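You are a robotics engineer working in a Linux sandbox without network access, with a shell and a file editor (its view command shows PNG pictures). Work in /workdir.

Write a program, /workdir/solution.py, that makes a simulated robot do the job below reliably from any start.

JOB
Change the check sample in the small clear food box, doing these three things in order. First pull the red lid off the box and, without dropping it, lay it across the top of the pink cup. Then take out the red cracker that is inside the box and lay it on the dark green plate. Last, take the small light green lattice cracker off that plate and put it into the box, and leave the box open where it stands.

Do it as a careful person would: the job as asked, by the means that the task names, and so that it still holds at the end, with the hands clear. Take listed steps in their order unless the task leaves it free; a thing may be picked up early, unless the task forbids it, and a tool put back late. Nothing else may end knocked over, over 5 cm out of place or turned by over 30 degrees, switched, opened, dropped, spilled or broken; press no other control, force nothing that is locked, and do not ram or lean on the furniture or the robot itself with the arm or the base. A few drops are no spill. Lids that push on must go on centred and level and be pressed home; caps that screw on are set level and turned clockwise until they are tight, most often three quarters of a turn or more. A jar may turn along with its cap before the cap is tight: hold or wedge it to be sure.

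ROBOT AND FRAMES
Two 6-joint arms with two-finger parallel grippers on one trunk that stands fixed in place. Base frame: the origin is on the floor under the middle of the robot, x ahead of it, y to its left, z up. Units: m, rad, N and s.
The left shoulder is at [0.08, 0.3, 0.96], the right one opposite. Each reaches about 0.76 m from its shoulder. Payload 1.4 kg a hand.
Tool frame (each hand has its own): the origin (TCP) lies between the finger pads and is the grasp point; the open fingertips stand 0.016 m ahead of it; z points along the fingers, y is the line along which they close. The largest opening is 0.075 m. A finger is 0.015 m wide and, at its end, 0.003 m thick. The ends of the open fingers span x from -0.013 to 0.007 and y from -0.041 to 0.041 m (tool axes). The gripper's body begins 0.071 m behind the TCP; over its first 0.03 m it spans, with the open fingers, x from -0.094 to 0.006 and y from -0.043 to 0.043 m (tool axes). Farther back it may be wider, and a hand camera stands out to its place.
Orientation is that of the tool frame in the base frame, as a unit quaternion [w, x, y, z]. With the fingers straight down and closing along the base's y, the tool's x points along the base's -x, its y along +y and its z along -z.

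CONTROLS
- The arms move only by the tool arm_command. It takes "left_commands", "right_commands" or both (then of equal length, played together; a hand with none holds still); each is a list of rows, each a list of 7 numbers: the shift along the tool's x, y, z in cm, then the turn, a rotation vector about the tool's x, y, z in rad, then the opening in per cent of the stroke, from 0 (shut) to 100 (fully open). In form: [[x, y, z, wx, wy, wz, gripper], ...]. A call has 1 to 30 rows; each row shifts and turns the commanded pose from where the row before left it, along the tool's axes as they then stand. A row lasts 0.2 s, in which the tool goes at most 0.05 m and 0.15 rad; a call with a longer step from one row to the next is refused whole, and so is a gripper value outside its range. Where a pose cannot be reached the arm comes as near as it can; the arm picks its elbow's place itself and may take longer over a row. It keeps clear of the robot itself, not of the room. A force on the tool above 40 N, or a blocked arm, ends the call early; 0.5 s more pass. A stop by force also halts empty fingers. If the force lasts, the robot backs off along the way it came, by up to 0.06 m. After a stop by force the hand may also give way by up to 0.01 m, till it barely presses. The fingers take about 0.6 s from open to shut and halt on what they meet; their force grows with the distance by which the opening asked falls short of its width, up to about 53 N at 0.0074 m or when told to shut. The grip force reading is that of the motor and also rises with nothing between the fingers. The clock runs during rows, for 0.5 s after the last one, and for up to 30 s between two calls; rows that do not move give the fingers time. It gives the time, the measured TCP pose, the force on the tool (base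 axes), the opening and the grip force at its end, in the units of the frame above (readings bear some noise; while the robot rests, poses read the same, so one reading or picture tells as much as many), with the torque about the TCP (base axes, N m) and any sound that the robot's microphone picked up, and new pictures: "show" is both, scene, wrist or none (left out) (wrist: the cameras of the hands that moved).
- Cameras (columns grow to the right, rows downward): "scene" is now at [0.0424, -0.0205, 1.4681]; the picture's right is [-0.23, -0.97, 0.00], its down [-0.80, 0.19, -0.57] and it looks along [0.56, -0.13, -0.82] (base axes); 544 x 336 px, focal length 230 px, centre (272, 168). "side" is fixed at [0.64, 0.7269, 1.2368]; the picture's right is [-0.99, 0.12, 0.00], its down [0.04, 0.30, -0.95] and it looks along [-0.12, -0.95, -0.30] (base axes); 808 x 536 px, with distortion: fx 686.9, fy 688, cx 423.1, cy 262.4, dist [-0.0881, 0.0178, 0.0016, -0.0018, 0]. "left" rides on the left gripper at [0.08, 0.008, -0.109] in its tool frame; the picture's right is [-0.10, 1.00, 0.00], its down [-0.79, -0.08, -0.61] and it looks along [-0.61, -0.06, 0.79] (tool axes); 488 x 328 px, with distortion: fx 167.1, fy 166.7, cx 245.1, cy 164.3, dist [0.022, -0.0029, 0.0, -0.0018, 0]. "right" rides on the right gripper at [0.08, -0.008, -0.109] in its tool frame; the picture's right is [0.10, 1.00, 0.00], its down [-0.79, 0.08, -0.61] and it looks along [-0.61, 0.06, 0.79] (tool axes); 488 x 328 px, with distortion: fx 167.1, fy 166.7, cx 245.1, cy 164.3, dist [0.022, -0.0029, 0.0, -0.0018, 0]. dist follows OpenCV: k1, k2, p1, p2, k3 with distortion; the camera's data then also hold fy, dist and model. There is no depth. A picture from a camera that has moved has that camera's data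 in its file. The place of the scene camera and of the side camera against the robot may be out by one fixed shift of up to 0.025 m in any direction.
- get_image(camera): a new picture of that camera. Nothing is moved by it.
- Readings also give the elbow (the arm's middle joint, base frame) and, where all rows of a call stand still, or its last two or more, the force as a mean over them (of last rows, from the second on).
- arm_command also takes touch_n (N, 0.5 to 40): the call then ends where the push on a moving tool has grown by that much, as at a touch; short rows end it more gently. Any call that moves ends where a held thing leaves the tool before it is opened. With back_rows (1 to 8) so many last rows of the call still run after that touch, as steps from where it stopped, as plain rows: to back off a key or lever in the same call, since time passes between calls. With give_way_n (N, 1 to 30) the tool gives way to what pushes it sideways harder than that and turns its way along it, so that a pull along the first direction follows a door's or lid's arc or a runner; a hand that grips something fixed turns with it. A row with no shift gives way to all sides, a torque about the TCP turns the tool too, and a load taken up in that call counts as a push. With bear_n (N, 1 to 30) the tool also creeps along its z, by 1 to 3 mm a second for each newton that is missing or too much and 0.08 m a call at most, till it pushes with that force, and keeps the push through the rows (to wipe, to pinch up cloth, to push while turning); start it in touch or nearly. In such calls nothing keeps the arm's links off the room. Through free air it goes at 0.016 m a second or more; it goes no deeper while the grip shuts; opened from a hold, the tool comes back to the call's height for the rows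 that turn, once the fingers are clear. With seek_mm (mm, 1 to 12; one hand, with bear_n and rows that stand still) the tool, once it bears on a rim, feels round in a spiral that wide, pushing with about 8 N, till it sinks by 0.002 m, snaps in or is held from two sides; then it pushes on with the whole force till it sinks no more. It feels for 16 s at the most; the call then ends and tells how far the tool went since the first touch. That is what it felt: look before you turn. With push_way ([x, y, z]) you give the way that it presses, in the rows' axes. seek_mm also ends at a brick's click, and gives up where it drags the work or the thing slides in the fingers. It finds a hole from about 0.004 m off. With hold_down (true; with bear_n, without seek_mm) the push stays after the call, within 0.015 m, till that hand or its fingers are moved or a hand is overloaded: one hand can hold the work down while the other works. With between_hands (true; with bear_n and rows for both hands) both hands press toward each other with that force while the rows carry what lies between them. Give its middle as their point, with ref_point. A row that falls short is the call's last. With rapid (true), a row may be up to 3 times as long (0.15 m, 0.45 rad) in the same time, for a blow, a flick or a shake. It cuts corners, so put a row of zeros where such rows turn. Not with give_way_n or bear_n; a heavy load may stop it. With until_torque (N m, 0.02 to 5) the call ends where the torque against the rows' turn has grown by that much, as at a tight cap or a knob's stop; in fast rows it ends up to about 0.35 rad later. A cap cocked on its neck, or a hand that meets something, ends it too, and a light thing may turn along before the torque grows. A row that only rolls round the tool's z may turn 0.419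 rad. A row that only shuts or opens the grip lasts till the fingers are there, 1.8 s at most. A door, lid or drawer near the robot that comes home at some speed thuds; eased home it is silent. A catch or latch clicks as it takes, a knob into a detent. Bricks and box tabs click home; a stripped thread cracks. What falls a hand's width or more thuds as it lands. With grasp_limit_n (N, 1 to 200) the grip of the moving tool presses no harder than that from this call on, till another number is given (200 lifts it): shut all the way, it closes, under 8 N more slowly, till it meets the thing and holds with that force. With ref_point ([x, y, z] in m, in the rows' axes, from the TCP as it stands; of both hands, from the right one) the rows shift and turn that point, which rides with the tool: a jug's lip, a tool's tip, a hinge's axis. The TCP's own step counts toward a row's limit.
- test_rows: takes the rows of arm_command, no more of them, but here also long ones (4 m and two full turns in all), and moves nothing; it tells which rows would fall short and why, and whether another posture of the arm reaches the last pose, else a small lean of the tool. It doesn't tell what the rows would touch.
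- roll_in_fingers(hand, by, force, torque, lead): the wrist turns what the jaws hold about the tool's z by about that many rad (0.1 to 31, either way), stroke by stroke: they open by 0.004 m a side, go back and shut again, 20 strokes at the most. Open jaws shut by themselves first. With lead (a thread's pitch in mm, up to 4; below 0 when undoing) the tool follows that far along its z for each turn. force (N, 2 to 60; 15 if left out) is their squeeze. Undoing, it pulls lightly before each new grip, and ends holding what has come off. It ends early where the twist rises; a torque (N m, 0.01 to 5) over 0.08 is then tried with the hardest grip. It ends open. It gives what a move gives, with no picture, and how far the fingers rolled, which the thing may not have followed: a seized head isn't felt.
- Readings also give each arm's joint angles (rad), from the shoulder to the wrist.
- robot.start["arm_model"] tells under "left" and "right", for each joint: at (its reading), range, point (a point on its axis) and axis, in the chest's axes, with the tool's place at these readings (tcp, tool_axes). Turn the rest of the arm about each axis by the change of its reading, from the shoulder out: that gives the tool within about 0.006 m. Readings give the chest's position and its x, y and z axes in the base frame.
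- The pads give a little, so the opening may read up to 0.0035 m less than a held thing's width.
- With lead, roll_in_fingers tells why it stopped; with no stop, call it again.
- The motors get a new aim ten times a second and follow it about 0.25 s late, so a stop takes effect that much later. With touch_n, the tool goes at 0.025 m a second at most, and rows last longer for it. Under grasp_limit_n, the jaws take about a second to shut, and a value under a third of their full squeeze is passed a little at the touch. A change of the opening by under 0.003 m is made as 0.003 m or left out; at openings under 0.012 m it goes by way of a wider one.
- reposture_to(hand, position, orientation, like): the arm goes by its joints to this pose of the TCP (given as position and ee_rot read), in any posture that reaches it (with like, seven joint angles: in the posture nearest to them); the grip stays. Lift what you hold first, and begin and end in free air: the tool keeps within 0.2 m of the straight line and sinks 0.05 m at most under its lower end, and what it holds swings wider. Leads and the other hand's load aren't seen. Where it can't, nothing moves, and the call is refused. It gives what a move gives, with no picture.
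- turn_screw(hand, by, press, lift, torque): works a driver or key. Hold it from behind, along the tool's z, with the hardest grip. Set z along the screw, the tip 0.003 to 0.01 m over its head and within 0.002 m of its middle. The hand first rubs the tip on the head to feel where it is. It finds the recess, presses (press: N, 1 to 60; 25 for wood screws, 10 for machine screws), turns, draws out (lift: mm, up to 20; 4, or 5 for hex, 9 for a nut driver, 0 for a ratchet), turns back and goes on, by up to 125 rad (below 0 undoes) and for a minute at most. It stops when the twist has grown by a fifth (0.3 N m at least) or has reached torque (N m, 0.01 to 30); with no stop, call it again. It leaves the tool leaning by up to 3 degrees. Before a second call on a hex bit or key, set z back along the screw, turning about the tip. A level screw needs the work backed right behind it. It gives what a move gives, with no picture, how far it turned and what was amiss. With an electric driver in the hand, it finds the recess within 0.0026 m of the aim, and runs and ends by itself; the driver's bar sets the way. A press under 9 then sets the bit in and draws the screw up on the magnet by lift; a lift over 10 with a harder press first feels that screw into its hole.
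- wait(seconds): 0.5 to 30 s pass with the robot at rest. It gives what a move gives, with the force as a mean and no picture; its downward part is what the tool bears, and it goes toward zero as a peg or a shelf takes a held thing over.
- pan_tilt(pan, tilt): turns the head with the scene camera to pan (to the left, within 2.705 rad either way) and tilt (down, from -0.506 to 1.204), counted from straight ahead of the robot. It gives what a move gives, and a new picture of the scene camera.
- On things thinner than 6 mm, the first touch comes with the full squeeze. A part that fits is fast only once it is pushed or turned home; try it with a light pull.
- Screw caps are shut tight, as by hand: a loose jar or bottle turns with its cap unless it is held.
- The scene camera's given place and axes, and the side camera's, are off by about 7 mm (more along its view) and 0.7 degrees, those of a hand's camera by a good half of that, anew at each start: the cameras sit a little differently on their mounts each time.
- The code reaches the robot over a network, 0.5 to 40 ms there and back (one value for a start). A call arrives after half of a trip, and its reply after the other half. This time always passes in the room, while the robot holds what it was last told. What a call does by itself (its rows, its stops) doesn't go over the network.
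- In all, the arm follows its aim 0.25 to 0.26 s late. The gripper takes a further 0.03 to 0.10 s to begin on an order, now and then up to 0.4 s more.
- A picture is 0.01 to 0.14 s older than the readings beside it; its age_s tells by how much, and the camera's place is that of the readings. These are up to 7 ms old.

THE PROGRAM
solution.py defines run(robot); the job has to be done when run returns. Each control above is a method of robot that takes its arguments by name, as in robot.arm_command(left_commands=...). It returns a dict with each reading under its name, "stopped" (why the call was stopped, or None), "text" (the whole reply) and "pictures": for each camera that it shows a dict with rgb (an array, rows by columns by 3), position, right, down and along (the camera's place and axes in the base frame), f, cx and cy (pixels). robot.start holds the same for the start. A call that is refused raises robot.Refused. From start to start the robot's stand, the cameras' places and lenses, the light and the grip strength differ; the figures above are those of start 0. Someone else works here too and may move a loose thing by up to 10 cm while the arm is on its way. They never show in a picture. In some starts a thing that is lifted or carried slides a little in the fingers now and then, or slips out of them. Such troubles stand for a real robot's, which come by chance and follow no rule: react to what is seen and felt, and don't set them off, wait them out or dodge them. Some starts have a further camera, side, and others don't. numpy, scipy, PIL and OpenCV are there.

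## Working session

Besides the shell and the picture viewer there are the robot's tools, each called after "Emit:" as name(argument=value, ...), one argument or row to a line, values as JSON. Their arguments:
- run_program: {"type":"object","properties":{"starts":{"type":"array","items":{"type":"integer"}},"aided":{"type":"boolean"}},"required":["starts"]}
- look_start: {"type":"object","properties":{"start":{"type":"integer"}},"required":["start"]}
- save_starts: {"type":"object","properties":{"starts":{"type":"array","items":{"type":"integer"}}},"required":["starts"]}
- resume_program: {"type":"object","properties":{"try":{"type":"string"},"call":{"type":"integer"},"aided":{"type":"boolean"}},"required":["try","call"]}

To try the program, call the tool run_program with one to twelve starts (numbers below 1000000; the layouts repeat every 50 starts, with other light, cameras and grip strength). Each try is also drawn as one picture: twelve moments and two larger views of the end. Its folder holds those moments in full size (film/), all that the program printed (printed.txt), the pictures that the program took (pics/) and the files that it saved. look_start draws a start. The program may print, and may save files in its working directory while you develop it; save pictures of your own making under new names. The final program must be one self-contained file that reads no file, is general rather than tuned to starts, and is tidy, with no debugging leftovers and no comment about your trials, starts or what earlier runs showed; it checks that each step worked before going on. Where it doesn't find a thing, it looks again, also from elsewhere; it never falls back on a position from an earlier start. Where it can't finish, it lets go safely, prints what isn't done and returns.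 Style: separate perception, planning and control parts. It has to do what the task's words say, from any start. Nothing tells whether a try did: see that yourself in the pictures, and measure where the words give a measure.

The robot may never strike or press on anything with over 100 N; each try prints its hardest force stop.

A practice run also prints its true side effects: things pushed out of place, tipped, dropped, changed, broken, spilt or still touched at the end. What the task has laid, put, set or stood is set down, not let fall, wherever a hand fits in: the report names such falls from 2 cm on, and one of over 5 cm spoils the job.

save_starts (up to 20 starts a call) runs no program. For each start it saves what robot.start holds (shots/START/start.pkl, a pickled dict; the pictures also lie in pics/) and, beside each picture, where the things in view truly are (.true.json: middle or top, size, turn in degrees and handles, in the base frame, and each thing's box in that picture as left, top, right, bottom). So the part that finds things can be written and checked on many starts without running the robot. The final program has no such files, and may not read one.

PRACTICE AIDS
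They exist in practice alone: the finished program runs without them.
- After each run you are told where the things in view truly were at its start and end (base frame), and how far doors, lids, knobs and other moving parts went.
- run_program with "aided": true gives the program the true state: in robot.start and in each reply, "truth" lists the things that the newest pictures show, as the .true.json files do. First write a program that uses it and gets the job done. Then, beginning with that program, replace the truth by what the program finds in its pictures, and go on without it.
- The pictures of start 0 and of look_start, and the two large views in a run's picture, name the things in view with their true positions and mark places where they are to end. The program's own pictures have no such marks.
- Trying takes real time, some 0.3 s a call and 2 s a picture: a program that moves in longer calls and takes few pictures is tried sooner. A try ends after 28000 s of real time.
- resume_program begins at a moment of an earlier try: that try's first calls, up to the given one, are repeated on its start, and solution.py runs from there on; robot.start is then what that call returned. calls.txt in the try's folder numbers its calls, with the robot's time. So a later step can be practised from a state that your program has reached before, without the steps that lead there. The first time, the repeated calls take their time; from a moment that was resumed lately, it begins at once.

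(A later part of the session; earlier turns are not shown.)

```bash
cd /workdir && wc -l src/*.py && cat src/c_planning.py && cat tools/cover.py
```

```text
  181 src/a_geometry.py
  380 src/b_perception.py
  199 src/c_planning.py
  145 src/d_control.py
  566 src/e_job.py
  105 src/z_dev.py
 1576 total


# ------------------------------------------------------------------------------------ planning

JOINTS = [0, 1, 3, 4, 5, 6]                      # the readings that belong to real joints
STIFFNESS = np.array([80, 80, 80, 10, 10, 10])   # N m per rad
STICTION = np.array([4.5, 10, 6.5, 11, 9, 8]) * 1e-3   # rad that a joint trails its command
LEAST_ELBOW_BEND = 0.55                          # a straighter arm cannot be steered or feel forces


class Linkage:
    """The kinematics of one arm, as its motors read them."""

    def __init__(self, model, chest):
        self.chest = chest
        self.rest = np.array(model["at"])[JOINTS]
        self.low, self.high = np.array(model["range"])[JOINTS].T
        self.low[2] = LEAST_ELBOW_BEND
        self.points = np.array(model["point"])[JOINTS]
        axes = np.array(model["axis"])[JOINTS]
        self.axes = axes / np.linalg.norm(axes, axis=1, keepdims=True)
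        self.tool = Pose(model["tcp"], Rotation.from_matrix(np.array(model["tool_axes"]).T).as_matrix())

    def chain(self, q):
        """The tool's pose and its Jacobian."""
        link, axes, points = self.chest, [], []
        for axis, point, turn in zip(self.axes, self.points, rotation(self.axes * (q - self.rest)[:, None])):
            axes.append(link.R @ axis)
            points.append(link @ point)
            link = link @ Pose(point - turn @ point, turn)
        tool = link @ self.tool
        return tool, np.vstack([np.cross(axes, tool.p - points).T, np.transpose(axes)])

    def pose(self, q):
        return self.chain(q)[0]

    def within(self, q, margin):
        return np.clip(q, self.low + margin, self.high - margin)

    def solve(self, goal, near, margin=0.03):
        """The joint angles that come nearest to the goal, and by how much they miss it."""
        weights = np.array([1, 1, 1, 0.05, 0.05, 0.05])
        result = least_squares(lambda q: weights * goal.step_to(self.pose(q)),
                               self.within(near, margin + 1e-3),
                               lambda q: weights[:, None] * self.chain(q)[1],
                               bounds=(self.low + margin, self.high - margin), max_nfev=40)
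        return result.x, length(result.fun)

    def freedom(self, goal, near):
        """How far the joints stay from their ends at the goal; below zero if it is out of reach."""
        q, miss = self.solve(goal, near, 0.0)
        return min((q - self.low).min(), (self.high - q).min()) - 50 * miss

    def yielding(self, q, force, point):
        """How far the commanded angles must lead for the tool to exert a force at a point of it."""
        tool, jacobian = self.chain(q)
        return jacobian.T @ np.r_[force, np.cross(tool.R @ point, force)] / STIFFNESS


LEVEL_POSTURE = np.array([0, 1.1, 1.6, -1.2, 0.4, 1.5])       # left hand level, jaws one above the other
CAMERA_UP_POSTURE = np.array([1, 0.9, 1.5, 0.6, 2.4, -1.7])   # right hand rolled, its camera on top
HANDOVER_HEIGHT = 0.032
NEAREST_CLASP = 0.415                        # with the box any nearer, the right wrist meets the trunk
CLASP_SPOT = np.array([-0.040, 0, 0.004])    # fingertips on the box, just past its bevelled corners
CRACKER_OPENING = 0.043


def at_fingertips(place, axes):
    return Pose(np.asarray(place) - axes @ FINGERTIP, axes)


def drawn_back(pose, distance):
    return pose.shifted(-distance * pose.R[:, 2])


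def pinch_pose(box, heading, dip, gap=0.0, height=0.0):
    """The left hand at the long edge of the lid, its fingertips a gap away from the box's wall."""
    return box @ at_fingertips([-0.03, 0.041 + gap, LID_MIDDLE + height], tool_axes(heading, dip, -90))


def clasp_pose(box, back=0.0, height=0.0, dip=42):
    """The right hand at the near end of the box, with its jaws on either side of the bottom."""
    return box @ at_fingertips(CLASP_SPOT + [-back, 0, height], tool_axes(0, dip, 180))


def plan_lookout(right, place):
    """A pose from which the right hand, camera on top, overlooks a box at that place."""
    poses = [clasp_pose(upright(place - 0.03 * Y, yaw), 0.055, 0.125, 34) for yaw in range(0, -44, -4)]
    return max(poses, key=lambda pose: min(0.1, right.freedom(pose, CAMERA_UP_POSTURE)))


def plan_clasp(right, home, height):
    """The pose of the box nearest to home, at that height, in which the right hand can hold it."""
    options = [(x, yaw) for x in (0, -0.02, -0.04, -0.07, -0.1) for yaw in range(0, -42, -2)]
    for x, yaw in sorted(options, key=lambda o: -300 * o[0] + abs(o[1])):
        place = np.maximum(home.p + [x, 0, height], [NEAREST_CLASP + 0.3 * height, -np.inf, 0])
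        box = upright(place, home.yaw + yaw)
        if right.freedom(clasp_pose(box), CAMERA_UP_POSTURE) > (0.1 if height else 0.04):
            return box
    raise Trouble("the right hand cannot reach the box")


def plan_pinch(left, box, handover):
    """Heading and dip at the lid: as square and level as the left wrist allows, then and at the handover."""
    def bend(heading):
        q, _ = left.solve(pinch_pose(handover, heading, 0), LEVEL_POSTURE)
        return q[4] if q[3] < 0 else 0
    heading = max(range(-78, -57, 4), key=lambda heading: min(0.22, bend(heading)))
    dips = {dip: min(0, left.freedom(pinch_pose(box, heading, dip), LEVEL_POSTURE)) for dip in (2, 4, 6)}
    return heading, max(dips, key=dips.get)


def gap_to(thing, points):
    """How far the points stay from the block that bounds a thing; below zero inside it."""
    corners, local = np.vstack(thing.parts), thing.pose.inverse() @ points
    return np.maximum(corners.min(0) - local, local - corners.max(0)).max(1).min()


def gap_to_walls(box, points):
    """How far the points that are inside the open box stay from its flaring walls."""
    x, y, z = abs(box.pose.inverse() @ points).T
    gaps = np.minimum.reduce([0.035 - y, 0.07 - x, (0.083 - x - y) / np.sqrt(2)]) + 0.004 * z / BOX_HEIGHT
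    return gaps[z < BOX_HEIGHT + 0.002].min()


def lid_as_hook(reach, height):
    """The lid askew and just over the open box, with its near flap hanging down before the box's end."""
    return Pose([-reach, 0.011, height]) @ Pose().turned(about(Y, -7), np.array([-0.07, 0, 0.05]))


def lid_on_cup(cup, yaw, height=0.0):
    return upright(cup.p + (CUP_HEIGHT - LID_CEILING + height) * UP, yaw)


def plan_lid_yaw(left, grip, room):
    """The turn of the lid on the cup that the left arm reaches well, with its hand clear of the box."""
    def merit(yaw):
        hand = lid_on_cup(room.cup.pose, yaw) @ grip
        freedom = min(left.freedom(hand.shifted(height * UP), LEVEL_POSTURE) for height in (0, 0.03))
        gap = gap_to(room.box, hand @ hand_points(0.034))
        return min(freedom, 0.12) + 10 * min(gap, 0.015) - 2e-4 * abs(yaw)
    return max(range(-30, 61, 5), key=merit)


def down_posture(arm):
    return np.array([0.5 * arm.inward, 0.9, 1.2, 0.9, np.pi / 2 - 0.17 * arm.inward, -0.5 * arm.inward])


def plan_standby(arm, room):
    return at_fingertips([0.36, -0.32 * arm.inward, room.table + 0.2], tool_axes(20 * arm.inward, 80))


def plan_overview(arm, room):
    """The hand high over the box or the plate, whichever is on its side, looking toward the other."""
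    near = min(room.box.pose.p, room.plate.pose.p, key=lambda place: place[1] * arm.inward)
    return at_fingertips(near + [-0.03, -0.02 * arm.inward, 0.16], tool_axes(55 * arm.inward, 70))


def rate_reach(arm, place, room):
    """The best pose of a hand with its fingertips round a place on some floor, and its merit."""
    inside, hand = room.in_box(place), hand_points(CRACKER_OPENING)
    heading = 90 * arm.inward + room.box.pose.yaw if inside else 75 * arm.inward
    turns = (0, -10, -20, 10) if inside else (0, -20, 20, -40, -60)
    asides = (0, 0.004, -0.004, 0.007, -0.007)
    options = []
    for turn, dip, lean, aside in product(turns, range(86, 49, -4), (0, 7, 14), asides):
        toward = heading + turn * arm.inward
        axes = about(about(UP, heading) @ X, -lean * arm.inward) @ tool_axes(toward, dip)
        pose = Pose(place + 0.003 * UP + about(UP, toward) @ X * aside - 0.014 * axes[:, 2], axes)
        points = pose @ hand
        gap = min(gap_to_walls(room.box, points) if inside else gap_to(room.box, points),
                  gap_to(room.lid, points) - 0.005, gap_to(room.cup, points) - 0.005)
        cost = 0.003 * lean + 0.0005 * abs(turn) + 0.002 * abs(dip - 70) + 12 * abs(aside)
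        options.append((pose, 25 * min(gap, 0.007) - cost))
    best = (None, -np.inf)
    for pose, merit in sorted(options, key=itemgetter(1), reverse=True):
        if merit < max(best[1], -0.3):
            break
        freedom = arm.freedom(pose, down_posture(arm))
        if freedom > -0.02:
            best = max(best, (pose, merit + 0.5 * min(0, freedom - 0.2)), key=itemgetter(1))
    return best


def plan_reach(arm, place, room):
    pose, _ = rate_reach(arm, place, room)
    require(pose is not None, f"the {arm.side} hand cannot get at the place")
    return pose


def plan_spot_on_plate(room, taken, chosen):
    """A place on the plate, away from what lies there and from the cup; best the one chosen before."""
    def merit(spot):
        again = chosen is not None and length((spot - chosen)[:2]) < 0.01
        return (min(length((spot - taken)[:2]), 0.045) + 0.3 * min(length(spot - room.cup.pose.p), 0.2)
                - 0.05 * length(spot - room.box.pose.p) + 0.01 * again)

    spot = max(room.plate.pose.p + np.vstack([ring(0.025, 0, 12), ring(0.045, 0, 12)]), key=merit)
    return np.r_[spot[:2], room.floor_under(spot)]
import sys, pickle, time, numpy as np
src=''.join(open(f'/workdir/src/{f}.py').read() for f in 'a_geometry b_perception c_planning d_control e_job'.split())
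exec(src)
if len(sys.argv)>1: exec(open(sys.argv[1]).read())
class R: start=pickle.load(open('/workdir/shots/0/start.pkl','rb'))
arms=[Arm(R,'right'),Arm(R,'left')]
def gap(pose, room): return gap_to_walls(room.box, pose @ hand_points(CRACKER_OPENING))
t=time.time(); n=0
for bx,by,yaw in [(0.5,0.08,-12),(0.5,0.03,-15),(0.45,0.03,-11),(0.41,0.08,-4)]:
    room=Room(); b=np.array([bx,by,0.8]); room.box.pose=upright(b,yaw); room.plate.pose=upright(b+[0.01,-0.21,0]); room.cup.pose=upright(b+[0.16,-0.08,0]); room.lid.pose=lid_on_cup(room.cup.pose,-5)
    print(bx,by)
    for y in (0.018,0,-0.018):
        row=''
        for x in (-0.053,-0.042,-0.028,0,0.028,0.042,0.053):
            if abs(x)>0.05: y_=np.clip(y,-0.012,0.012)
            else: y_=y
            place=room.box.pose@[x,y_,BOX_FLOOR]; best=max(((*rate_reach(a,place,room),a) for a in arms), key=itemgetter(1)); n+=2
            row+='      --     ' if best[0] is None else f' {best[2].side[0]}{best[1]:6.2f}/{1e3*gap(best[0],room):4.0f} '[:13]
        print(row)
print((time.time()-t)/n)
```

```bash
cd /workdir && cat src/e_job.py
```

```text
# ----------------------------------------------------------------------------------------- job

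LID_GRIP = (0.011, 0.02)         # openings at which the jaws hold the lid's rim,
BOX_GRIP = (0.068, 0.0747)       # the bottom of the box,
CRACKER_GRIP = (0.018, 0.036)    # and a cracker
CRACKER_FORCE = 5
HOVER = 0.09

HELD_STILL = leeway(xy=0.002, z=0.002, lean=0.4, yaw=1)    # leeways of the lid in the left hand
SLID = leeway(xy=0.005, z=0.002, lean=2, yaw=1)
CARRIED = leeway(xy=0.01, z=0.01, lean=4, yaw=4)


def attempt(step, tries, recover=None):
    """Does a step; where it goes wrong, recovers and does it again."""
    for count in range(1, tries + 1):
        try:
            if recover and count > 1:
                recover()
            return step()
        except Trouble as trouble:
            if count == tries:
                raise
            print(f"Trying again: {trouble}.")


class Workplace:
    """The two arms and the room, tied to one another by the cameras."""

    def __init__(self, robot):
        self.robot = robot
        self.left, self.right = Arm(robot, "left"), Arm(robot, "right")
        self.room = Room()

    def look(self, arm, lid_leeway=None, doubt=None):
        """Updates the room, and a hand's place in it, from that hand's camera."""
        view = arm.view()
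        arm.correct(self.room.update(view, arm.doubt() if doubt is None else doubt, arm.pose.p, lid_leeway))
        if self.room.seen:
            arm.last_look = arm.q
        return view

    def head_views(self):
        """Views from the head: as it stood at first, then turned to either side, then raised."""
        pan, tilt = self.robot.start["head pan, tilt"]
        for turn, nod in ((0, 0), (0.3, 0), (-0.3, 0), (0, -0.25)):
            yield View(self.robot.pan_tilt(pan=pan + turn, tilt=tilt + nod)["pictures"]["scene"])

    def look_round(self):
        """Updates the room from one view of the head after the other."""
        for view in self.head_views():
            self.room.update(view, leeway(xy=0.02, z=0.02, lean=1, yaw=1), view.pose.p)
            yield view

    def make_sure_of(self, thing):
        """Turns to the head's camera for a thing that the last picture did not show."""
        require(thing in self.room.seen or any(thing in self.room.seen for _ in self.look_round()),
                f"the {thing.name} is not in sight")

    def find_things(self):
        room, right = self.room, self.right
        views = chain([View(self.robot.start["pictures"]["scene"])], self.head_views())
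        require(any(survey(view, room.lid, room.cup, room.plate) for view in views),
                "the box, the cup and the plate were not all found")
        right.move(right.pose.shifted([-0.02, 0, 0.06]))
        right.swing(plan_lookout(right, room.lid.pose.p), CAMERA_UP_POSTURE)
        self.look(right, doubt=leeway(xy=0.03, z=0.02, lean=3, yaw=3))
        share = -0.6 * right.shift    # of the disagreement, most lies with the head's camera
        room.shift_all(share)
        right.correct(np.r_[share, 0, 0, 0])


class LidWork:
    """Pulls the lid off the box, stands the box back, and lays the lid on the cup."""

    def __init__(self, work):
        self.work, self.room, self.left, self.right = work, work.room, work.left, work.right
        self.home = None     # where the box stood
        self.grip = None     # the left hand against the lid, while it holds it
        self.clasp = None    # the right hand against the box, while it holds it

    def move_lid(self):
        attempt(self.work.find_things, 2)
        attempt(self.open_box, 5, self.regroup)
        attempt(self.set_box_back, 2)
        self.lay_lid(attempt(self.bring_lid_to_cup, 4, self.bring_lid_back))

    # Looking

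    def take_left_bearings(self, doubt, things, radius):
        view = self.left.view()
        step = self.room.take_bearings(view, doubt, self.left.pose.p, things, radius)
        if step is not None:
            self.left.correct(step)
        return view

    def sight_left_fingers(self, radius):
        left = self.left
        shift = find_other_fingers(self.work.look(self.right), left.pose, left.width, radius)
        if shift is not None:
            left.correct(np.r_[shift, 0, 0, 0])

    def watch_lid(self, lid_leeway):
        """Checks that the left hand still has the lid, and sees how it sits in the fingers."""
        lid = self.room.lid
        require(self.left.holds(LID_GRIP), "the lid has slipped from the left hand")
        lid.pose = self.left.pose @ self.grip.inverse()
        self.work.look(self.right, lid_leeway)
        self.grip = lid.pose.inverse() @ self.left.pose

    # Opening

    def open_box(self):
        if not self.grip:
            self.pinch_lid()
        if not self.clasp:
            self.lift_box()
            self.clasp_box()
        self.pull_lid()
        self.peel_lid()

    def approach_lid(self):
        """Brings the open left hand before the edge of the lid; returns its heading and dip."""
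        left, right, room, lid = self.left, self.right, self.room, self.room.lid
        stand = lid.pose
        if not self.clasp:
            right.settle(plan_lookout(right, stand.p), 0.01)
        left.jaws = 0.045
        left.swing(pinch_pose(stand.shifted(-0.03 * X), -70, 2, 0.07, 0.10), LEVEL_POSTURE)
        self.work.look(right)
        self.work.make_sure_of(lid)
        require(length(lid.pose.p - stand.p) < 0.015, "the box has been moved")
        heading, dip = plan_pinch(left, lid.pose, plan_clasp(right, self.home or lid.pose, HANDOVER_HEIGHT))
        self.take_left_bearings(left.doubt(), [lid, room.cup, room.plate], 0.042)
        for gap, height in ((0.04, 0.015), (0.02, 0)):
            left.settle(pinch_pose(lid.pose, heading, dip, gap, height), 0.003)
            self.sight_left_fingers(0.018)
            require(lid in room.seen and length(lid.pose.p - stand.p) < 0.015, "the box has been moved")
            self.take_left_bearings(leeway(xy=0.0005, z=0.008, lean=0.1, yaw=0.1), [lid], 0)
            self.sight_left_fingers(0.006)
        return heading, dip

    def pinch_lid(self):
        """Slides the left jaws over the lid's edge till the box is seen to yield, and shuts them."""
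        left, room, lid = self.left, self.room, self.room.lid
        heading, dip = self.approach_lid()
        stand = lid.pose
        left.settle(pinch_pose(lid.pose, heading, dip, 0.012))
        for push in (0.001, 0.004, 0.007):
            before = lid.pose
            left.settle(pinch_pose(lid.pose, heading, dip, -push), speed=0.3)
            self.work.look(self.right)
            require(length(lid.pose.p - stand.p) < 0.02, "the box has been moved")
            if (before.inverse() @ lid.pose).p[1] < -0.0007:
                break
        self.home = self.home or stand
        left.set_jaws(0)
        require(left.holds(LID_GRIP), "the left hand has missed the lid's edge")
        self.grip = lid.pose.inverse() @ left.pose
        room.landmarks.remove(lid)

    def lift_box(self):
        """Lifts the shut box by its lid to where the right hand can get at its bottom."""
        left, room, lid = self.left, self.room, self.room.lid
        handover = plan_clasp(self.right, self.home, HANDOVER_HEIGHT)
        left.move(left.pose.shifted(0.015 * UP), 0.5)
        for _ in range(2):
            left.settle(handover @ self.grip, 0.003, 0.5)
            self.watch_lid(CARRIED)
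        require(lid in room.seen and lid.pose.p[2] > room.table + 0.02, "the box has not come up")

    def clasp_box(self):
        right, lid = self.right, self.room.lid
        for back, height in ((0.06, 0.05), (0.032, 0), (0.018, 0)):
            right.settle(clasp_pose(lid.pose, back, height), 0.003 if back > 0.02 else 0.001)
            self.watch_lid(HELD_STILL)
        for _ in range(3):
            right.settle(clasp_pose(lid.pose), speed=0.3)
            self.watch_lid(HELD_STILL)
            if (lid.pose.inverse() @ right.pose @ FINGERTIP)[0] > CLASP_SPOT[0] - 0.002:
                break
        right.set_jaws(0)
        require(right.holds(BOX_GRIP), "the right hand has missed the box")
        self.clasp = lid.pose.inverse() @ right.pose
        self.watch_lid(HELD_STILL)
        self.clasp = lid.pose.inverse() @ right.pose

    def pull_lid(self):
        """Both hands pull, harder step by step, till the lid's seal lets go."""
        left, right = self.left, self.right
        way = self.room.lid.pose.R @ [0.05, 0.2, 1]
        pulls = {left: (way, np.array([0, 0, 0.012])), right: (-way, np.array([0, -0.025, 0.01]))}
        rest = {arm: (arm.aim(), arm.links.yielding(arm.q, *pull)) for arm, pull in pulls.items()}
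        apart = left.pose.p - right.pose.p
        for force in range(4, 37, 2):
            reply = drive({arm: aim + force * lead for arm, (aim, lead) in rest.items()}, 0.3)
            held = left.holds(LID_GRIP) and right.holds(BOX_GRIP)
            if "pop" in reply["text"] or not held or (left.pose.p - right.pose.p - apart) @ way > 0.015:
                break
        drive({arm: aim for arm, (aim, _) in rest.items()}, 0.5)
        require(left.holds(LID_GRIP) and right.holds(BOX_GRIP), "a hand has slipped off in the pull")

    def peel_lid(self):
        """Rolls the box away under the lid till its far rim is out, slides the lid aside and rolls back."""
        left, right, lid = self.left, self.right, self.room.lid
        box = right.pose @ self.clasp.inverse()
        hand, held = left.pose.shifted(0.008 * UP), right.pose.shifted(0.008 * UP)
        for roll in (12.5, 16, 19, 22):
            require(right.holds(BOX_GRIP), "the box has slipped from the right hand")
            goals = {left: hand.shifted(box.R @ [0, 0.002, 0.002]),
                     right: held.turned(about(box.R[:, 0], roll), hand @ FINGERTIP)}
            for _ in range(2):
                drive({arm: arm.aim_for(goal) for arm, goal in goals.items()}, 0.4)
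            for _ in range(2):
                left.move(hand.shifted(box.R @ [0, 0.016, 0.002]), 0.4)
            right.move(held, 0.5)
            self.watch_lid(SLID)
            if (self.clasp @ right.pose.inverse() @ lid.pose).p[1] > 0.009:
                return
        raise Trouble("the lid does not come free")

    # Putting down

    def lower_box(self, lid_offset):
        """Takes the clasped box down at its home till the fingers touch the table; returns its stand."""
        left, right = self.left, self.right
        stand = plan_clasp(right, self.home, 0) @ Pose([0.004, 0, 0])
        for height in (0.018, 0.002):
            goals = {right: stand.shifted(height * UP) @ self.clasp}
            if left.holds(LID_GRIP):
                goals[left] = stand.shifted(max(height, 0.007) * UP) @ lid_offset @ self.grip
            for _ in range(2):
                drive({arm: arm.aim_for(goal) for arm, goal in goals.items()}, 0.4)
            if left in goals:
                self.watch_lid(SLID)
        box = right.pose @ self.clasp.inverse()
        return upright(np.r_[box.p[:2], (right.pose @ FINGERTIP_HEEL)[2]], box.yaw)

    def draw_off(self, stand):
        """Draws the open right hand back. Returns whether the box, which tends to stick in it, stayed."""
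        right, held = self.right, self.right.pose
        for back in (0.028, 0.042, 0.056):
            right.move(held.shifted(stand.R @ [-back, 0, 0]), 0.3)
            right.set_jaws(0.069)
            free = right.width < 0.0705
            right.set_jaws(STROKE)
            if free:
                right.move(held.shifted(stand.R @ [-0.06, 0, 0.06]), 0.5)
                return True
        return False

    def stand_box(self, lid_offsets):
        """Stands the clasped box at its home. The lid holds it back while the right hand lets go."""
        left, right, room = self.left, self.right, self.room
        for offset in lid_offsets:
            stand = self.lower_box(offset)
            right.set_jaws(STROKE)
            for _ in range(2 * left.holds(LID_GRIP)):
                left.settle(stand @ offset @ self.grip, 0.001, 0.4)
                self.watch_lid(SLID)
            if self.draw_off(stand):
                self.clasp = None
                room.box.pose = upright(np.r_[(stand @ [-0.006, 0, 0])[:2], room.table], stand.yaw)
                return
            right.set_jaws(0)
        raise Trouble("the box sticks in the right hand")

    def set_box_back(self):
        left, box = self.left, self.room.box
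        if self.clasp:
            self.stand_box([lid_as_hook(0.005, 0.014), lid_as_hook(0.008, 0.012), lid_as_hook(0.008, 0.017)])
        left.move(left.pose.shifted(box.pose.R @ [0, 0.003, 0.025]), 0.4)
        left.move(left.pose.shifted(box.pose.R @ [0.02, 0.015, 0.03]), 0.5)
        self.right.move(clasp_pose(box.pose, 0.054, 0.14, 34))

    def bring_lid_to_cup(self):
        """Carries the lid beside the cup and then over it, where only the left camera still sees the cup."""
        left, room, cup = self.left, self.room, self.room.cup
        place = cup.pose.p
        self.right.move(at_fingertips(place + [-0.2, -0.02, 0.17], tool_axes(-12, 28, 180)))
        self.watch_lid(CARRIED)
        self.work.make_sure_of(cup)
        require(length(cup.pose.p - place) < 0.03, "the cup has been moved")
        place, over = cup.pose.p, lid_on_cup(cup.pose, plan_lid_yaw(left, self.grip, room), 0.038)
        left.settle(over.shifted([-0.02, 0.09, 0]) @ self.grip, 0.006, 0.6)
        self.watch_lid(CARRIED)
        require(length(cup.pose.p - place) < 0.012, "the cup has been moved")
        left.settle(over @ self.grip, 0.003, 0.6)
        self.watch_lid(CARRIED)
        require(length(cup.pose.p - place) < 0.012 and not seen_elsewhere(left.view(), cup),
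                "the cup has been moved")
        return over.yaw

    def bring_lid_back(self):
        self.watch_lid(CARRIED)
        self.left.settle(self.room.box.pose.shifted([0, 0.03, 0.08]) @ self.grip, 0.006, 0.6)

    def lay_lid(self, yaw):
        left, room, lid = self.left, self.room, self.room.lid
        resting = lid_on_cup(room.cup.pose, yaw)
        room.landmarks.remove(room.cup)
        left.settle(resting.shifted(0.016 * UP) @ self.grip, 0.002, 0.5)
        self.watch_lid(CARRIED)
        left.settle(resting.shifted(0.005 * UP) @ self.grip, 0.0015, 0.4)
        for _ in range(3):
            left.move(resting.shifted(-0.004 * UP) @ self.grip, 0.3)
            self.watch_lid(CARRIED)
            if lid.pose.p[2] < resting.p[2] + 0.005:
                break
        self.leave_lid(0.034)
        left.move(pinch_pose(room.box.pose, -66, 2, 0.12, 0.11))
        self.work.look(self.right, CARRIED)
        require(lid in room.seen and lid.pose.lean < 8 and length(lid.pose.p - resting.p) < 0.02,
                "the lid does not lie on the cup")
        lid.pose = upright(np.r_[lid.pose.p[:2], resting.p[2]], lid.pose.yaw)
        room.landmarks += [lid, room.box]

    def leave_lid(self, opening):
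        left = self.left
        left.set_jaws(opening)
        self.grip = None
        left.move(left.pose.shifted(self.room.lid.pose.R @ [0, 0.03, 0]), 0.4)
        left.move(left.pose.shifted([-0.02, 0.06, 0.05]))

    # When something has gone wrong

    def regroup(self):
        """Gets ready to open the box anew. A right hand that still has the box keeps it."""
        left, right, room, lid = self.left, self.right, self.room, self.room.lid
        if not (self.clasp and right.holds(BOX_GRIP)):
            self.put_down()
        elif not left.holds(LID_GRIP):
            self.leave_lid(0.045)
            right.settle(plan_clasp(right, self.home, HANDOVER_HEIGHT) @ self.clasp, 0.003, 0.5)
            lid.pose = right.pose @ self.clasp.inverse()
            room.landmarks = [lid, room.plate, room.cup]

    def put_down(self):
        """Stands the box on the table with the lid on it, and takes both hands away."""
        left, right, room, lid = self.left, self.right, self.room, self.room.lid
        if self.clasp and right.holds(BOX_GRIP):
            self.stand_box([Pose()] * 2)
        elif right.pose.p[2] < room.table + 0.1:
            right.set_jaws(STROKE)
            right.move(right.pose.shifted(lid.pose.R @ [-0.04, 0, 0.02]), 0.5)
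        self.clasp = None
        right.move(plan_lookout(right, (self.home or lid.pose).p))
        if self.grip and left.holds(LID_GRIP):
            stand = room.box.pose or self.home
            left.settle(stand.shifted((lid.pose.p[2] - stand.p[2]) * UP) @ self.grip, 0.005, 0.5)
            left.settle(stand.shifted(0.002 * UP) @ self.grip, 0.003, 0.5)
            lid.pose = stand
        if left.pose.p[2] < room.table + 0.12:
            self.leave_lid(0.045)
        lid.pose = upright(np.r_[lid.pose.p[:2], room.table], lid.pose.yaw)
        room.landmarks, self.grip = [lid, room.plate, room.cup], None
        self.work.look(right)

    def let_go(self):
        if self.home and self.room.box not in self.room.landmarks:
            self.put_down()


class CrackerWork:
    """Exchanges the two crackers, each with the hand that gets at it best."""

    def __init__(self, work):
        self.work, self.room = work, work.room
        self.hand = None     # the arm that is at work
        self.places = {}     # where each cracker was last seen or let go
        self.spot = None     # the place on the plate that is meant for the red one

    def take_out_red(self):
        self.get_ready()
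        self.move_cracker("red")

    def put_in_green(self):
        self.move_cracker("green")

    def check_all(self):
        """Looks the result over, mends what has come out of place, and takes the hand away."""
        room = self.room
        self.travel(plan_overview(self.hand, room))
        for colour in ("red", "green"):
            if not self.has_arrived(colour):
                self.move_cracker(colour)
        self.stand_by()
        self.work.make_sure_of(room.lid)
        require(length((room.lid.pose.p - room.cup.pose.p)[:2]) < 0.03, "the lid is not where it was laid")

    # Looking

    def notice(self, view, colour, within=0.3):
        """Notes where the view shows the cracker, if that is not too far from its last place."""
        last = self.places[colour]
        places = [place for place in find_crackers(view, colour, self.room.floor_under)
                  if length(place - last) < within and self.room.near_work(place)]
        if places:
            self.places[colour] = min(places, key=lambda place: length(place - last))
        return bool(places)

    def views(self):
        """Views of the table: from where the hand is, from over the plate and the box, from the head."""
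        hand, room = self.hand, self.room
        yield self.work.look(hand)
        for place in sorted((room.box_middle, room.plate_middle), key=lambda p: length(p - hand.pose.p)):
            pose, _ = rate_reach(hand, place, room)
            if pose:
                self.travel(drawn_back(pose, 0.13))
                yield self.work.look(hand)
        self.travel(plan_overview(hand, room))
        yield self.work.look(hand)
        hand.move(plan_standby(hand, room))
        yield from self.work.look_round()

    def find(self, colour):
        require(any(self.notice(view, colour) for view in self.views()),
                f"the {colour} cracker is nowhere to be seen")
        return self.places[colour]

    def has_arrived(self, colour):
        place = self.find(colour)
        return self.room.on_plate(place, 0.02) if colour == "red" else self.room.in_box(place)

    def goal(self, colour):
        if colour == "green":
            return self.room.box_middle
        self.spot = plan_spot_on_plate(self.room, self.places["green"], self.spot)
        return self.spot

    # Moving

    def get_ready(self):
        room, right = self.room, self.work.right
        self.places = {"red": room.box_middle, "green": room.plate_middle}
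        right.move(right.pose.shifted([-0.02, -0.03, 0.03]))
        for arm in (self.work.left, right):
            arm.jaws = CRACKER_OPENING
            arm.swing(plan_standby(arm, room), down_posture(arm))
            arm.forget()

    def choose_hand(self, places):
        """Goes on with the hand that gets at all the places best; the other one stands by."""
        def merit(arm):
            return min(rate_reach(arm, place, self.room)[1] for place in places) + 0.06 * (arm is self.hand)

        hand = max((self.work.right, self.work.left), key=merit)
        if hand is not self.hand:
            self.stand_by()
            self.hand = hand
            hand.move(plan_overview(hand, self.room))
            self.work.look(hand)

    def stand_by(self):
        if self.hand:
            self.travel(plan_overview(self.hand, self.room))
            self.hand.move(plan_standby(self.hand, self.room))

    def travel(self, goal):
        """Moves the hand across the table, higher up where the lid or the box is in the way."""
        hand, room = self.hand, self.room
        points = hand_points(hand.width)
        way = [Pose(place, goal.R) @ points for place in np.linspace(hand.pose.p, goal.p, 12)[1:-1]]
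        if min(gap_to(thing, np.vstack(way)) for thing in (room.lid, room.box)) < 0.008:
            hand.move(hand.pose.shifted(0.05 * UP))
            hand.move(goal.shifted(0.05 * UP))
        hand.settle(goal, 0.004, 0.7)

    def hover_over(self, place, locate):
        """Brings the hand over a place, located anew till it keeps still; returns the pose down there."""
        hand = self.hand
        for _ in range(5):
            self.travel(drawn_back(plan_reach(hand, place, self.room), HOVER))
            aimed, poised, place = place, hand.q, locate()
            if length(place - aimed) < 0.01 and length(hand.q - poised) < 0.01:
                return plan_reach(hand, place, self.room)
        raise Trouble("the hand finds no steady aim")

    def pick(self, colour):
        hand = self.hand
        pose = self.hover_over(self.places[colour], lambda: self.find(colour))
        for back in (0.07, 0.02):
            place = self.places[colour]
            hand.settle(drawn_back(pose, back), 0.002, 0.6)
            if self.notice(self.work.look(hand), colour, 0.04):
                require(length(self.places[colour] - place) < 0.015, f"the {colour} cracker has moved")
                pose = pose.shifted(self.places[colour] - place)
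        hand.settle(pose, 0.002, 0.4)
        hand.set_jaws(0, CRACKER_FORCE)
        require(hand.holds(CRACKER_GRIP), f"the fingers have missed the {colour} cracker")
        hand.move(drawn_back(hand.pose, HOVER), 0.5)

    def lay(self, colour):
        hand = self.hand

        def look_ahead():
            require(hand.holds(CRACKER_GRIP), f"the {colour} cracker has slipped from the fingers")
            view = self.work.look(hand)
            if colour == "red":
                self.notice(view, "green", 0.11)
            return self.goal(colour)

        pose = self.hover_over(self.goal(colour), look_ahead)
        place = self.goal(colour)
        hand.settle(drawn_back(pose, 0.07), 0.002, 0.6)
        require(length(look_ahead() - place) < 0.02, f"the place for the {colour} cracker has moved")
        self.set_down(pose)
        self.places[colour] = place

    def set_down(self, pose):
        hand = self.hand
        hand.settle(drawn_back(pose, 0.015), 0.003, 0.5)
        hand.settle(pose, 0.002, 0.3)
        hand.set_jaws(CRACKER_OPENING)
        hand.move(drawn_back(hand.pose, HOVER), 0.5)

    def rise(self):
        hand = self.hand
        if not hand.holds(CRACKER_GRIP):
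            hand.set_jaws(CRACKER_OPENING)
        height = hand.pose.p[2] - self.room.table
        hand.move(drawn_back(hand.pose, max(0, 0.11 - height)), 0.5)

    def move_cracker(self, colour):
        def step():
            if not (self.hand and self.hand.holds(CRACKER_GRIP)):
                self.choose_hand([self.places[colour], self.goal(colour)])
                self.pick(colour)
            self.lay(colour)
            require(self.has_arrived(colour), f"the {colour} cracker is not in its place")

        attempt(step, 6, self.rise)

    def let_go(self):
        """Lays a cracker that is still held on the plate, and takes the hand away."""
        if self.hand:
            self.rise()
            if self.hand.holds(CRACKER_GRIP):
                pose = plan_reach(self.hand, self.goal("red"), self.room)
                self.travel(drawn_back(pose, HOVER))
                self.set_down(pose)
            self.stand_by()


def run(robot):
    work = Workplace(robot)
    lid, crackers = LidWork(work), CrackerWork(work)
    steps = {"laying the lid on the cup": lid.move_lid,
             "laying the red cracker on the plate": crackers.take_out_red,
             "putting the green cracker into the box": crackers.put_in_green,
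             "checking the result": crackers.check_all}
    undone = list(steps)
    try:
        for name, step in steps.items():
            step()
            undone.remove(name)
        print("The lid lies on the cup, the red cracker on the plate, the green one in the open box.")
    except (Trouble, robot.Refused) as trouble:
        print(f"Giving up: {trouble}. Not done: {', '.join(undone)}.")
        try:
            attempt(lid.let_go, 2)
            attempt(crackers.let_go, 2)
        except (Trouble, robot.Refused) as trouble:
            print(f"The hands may not be clear: {trouble}.")
```

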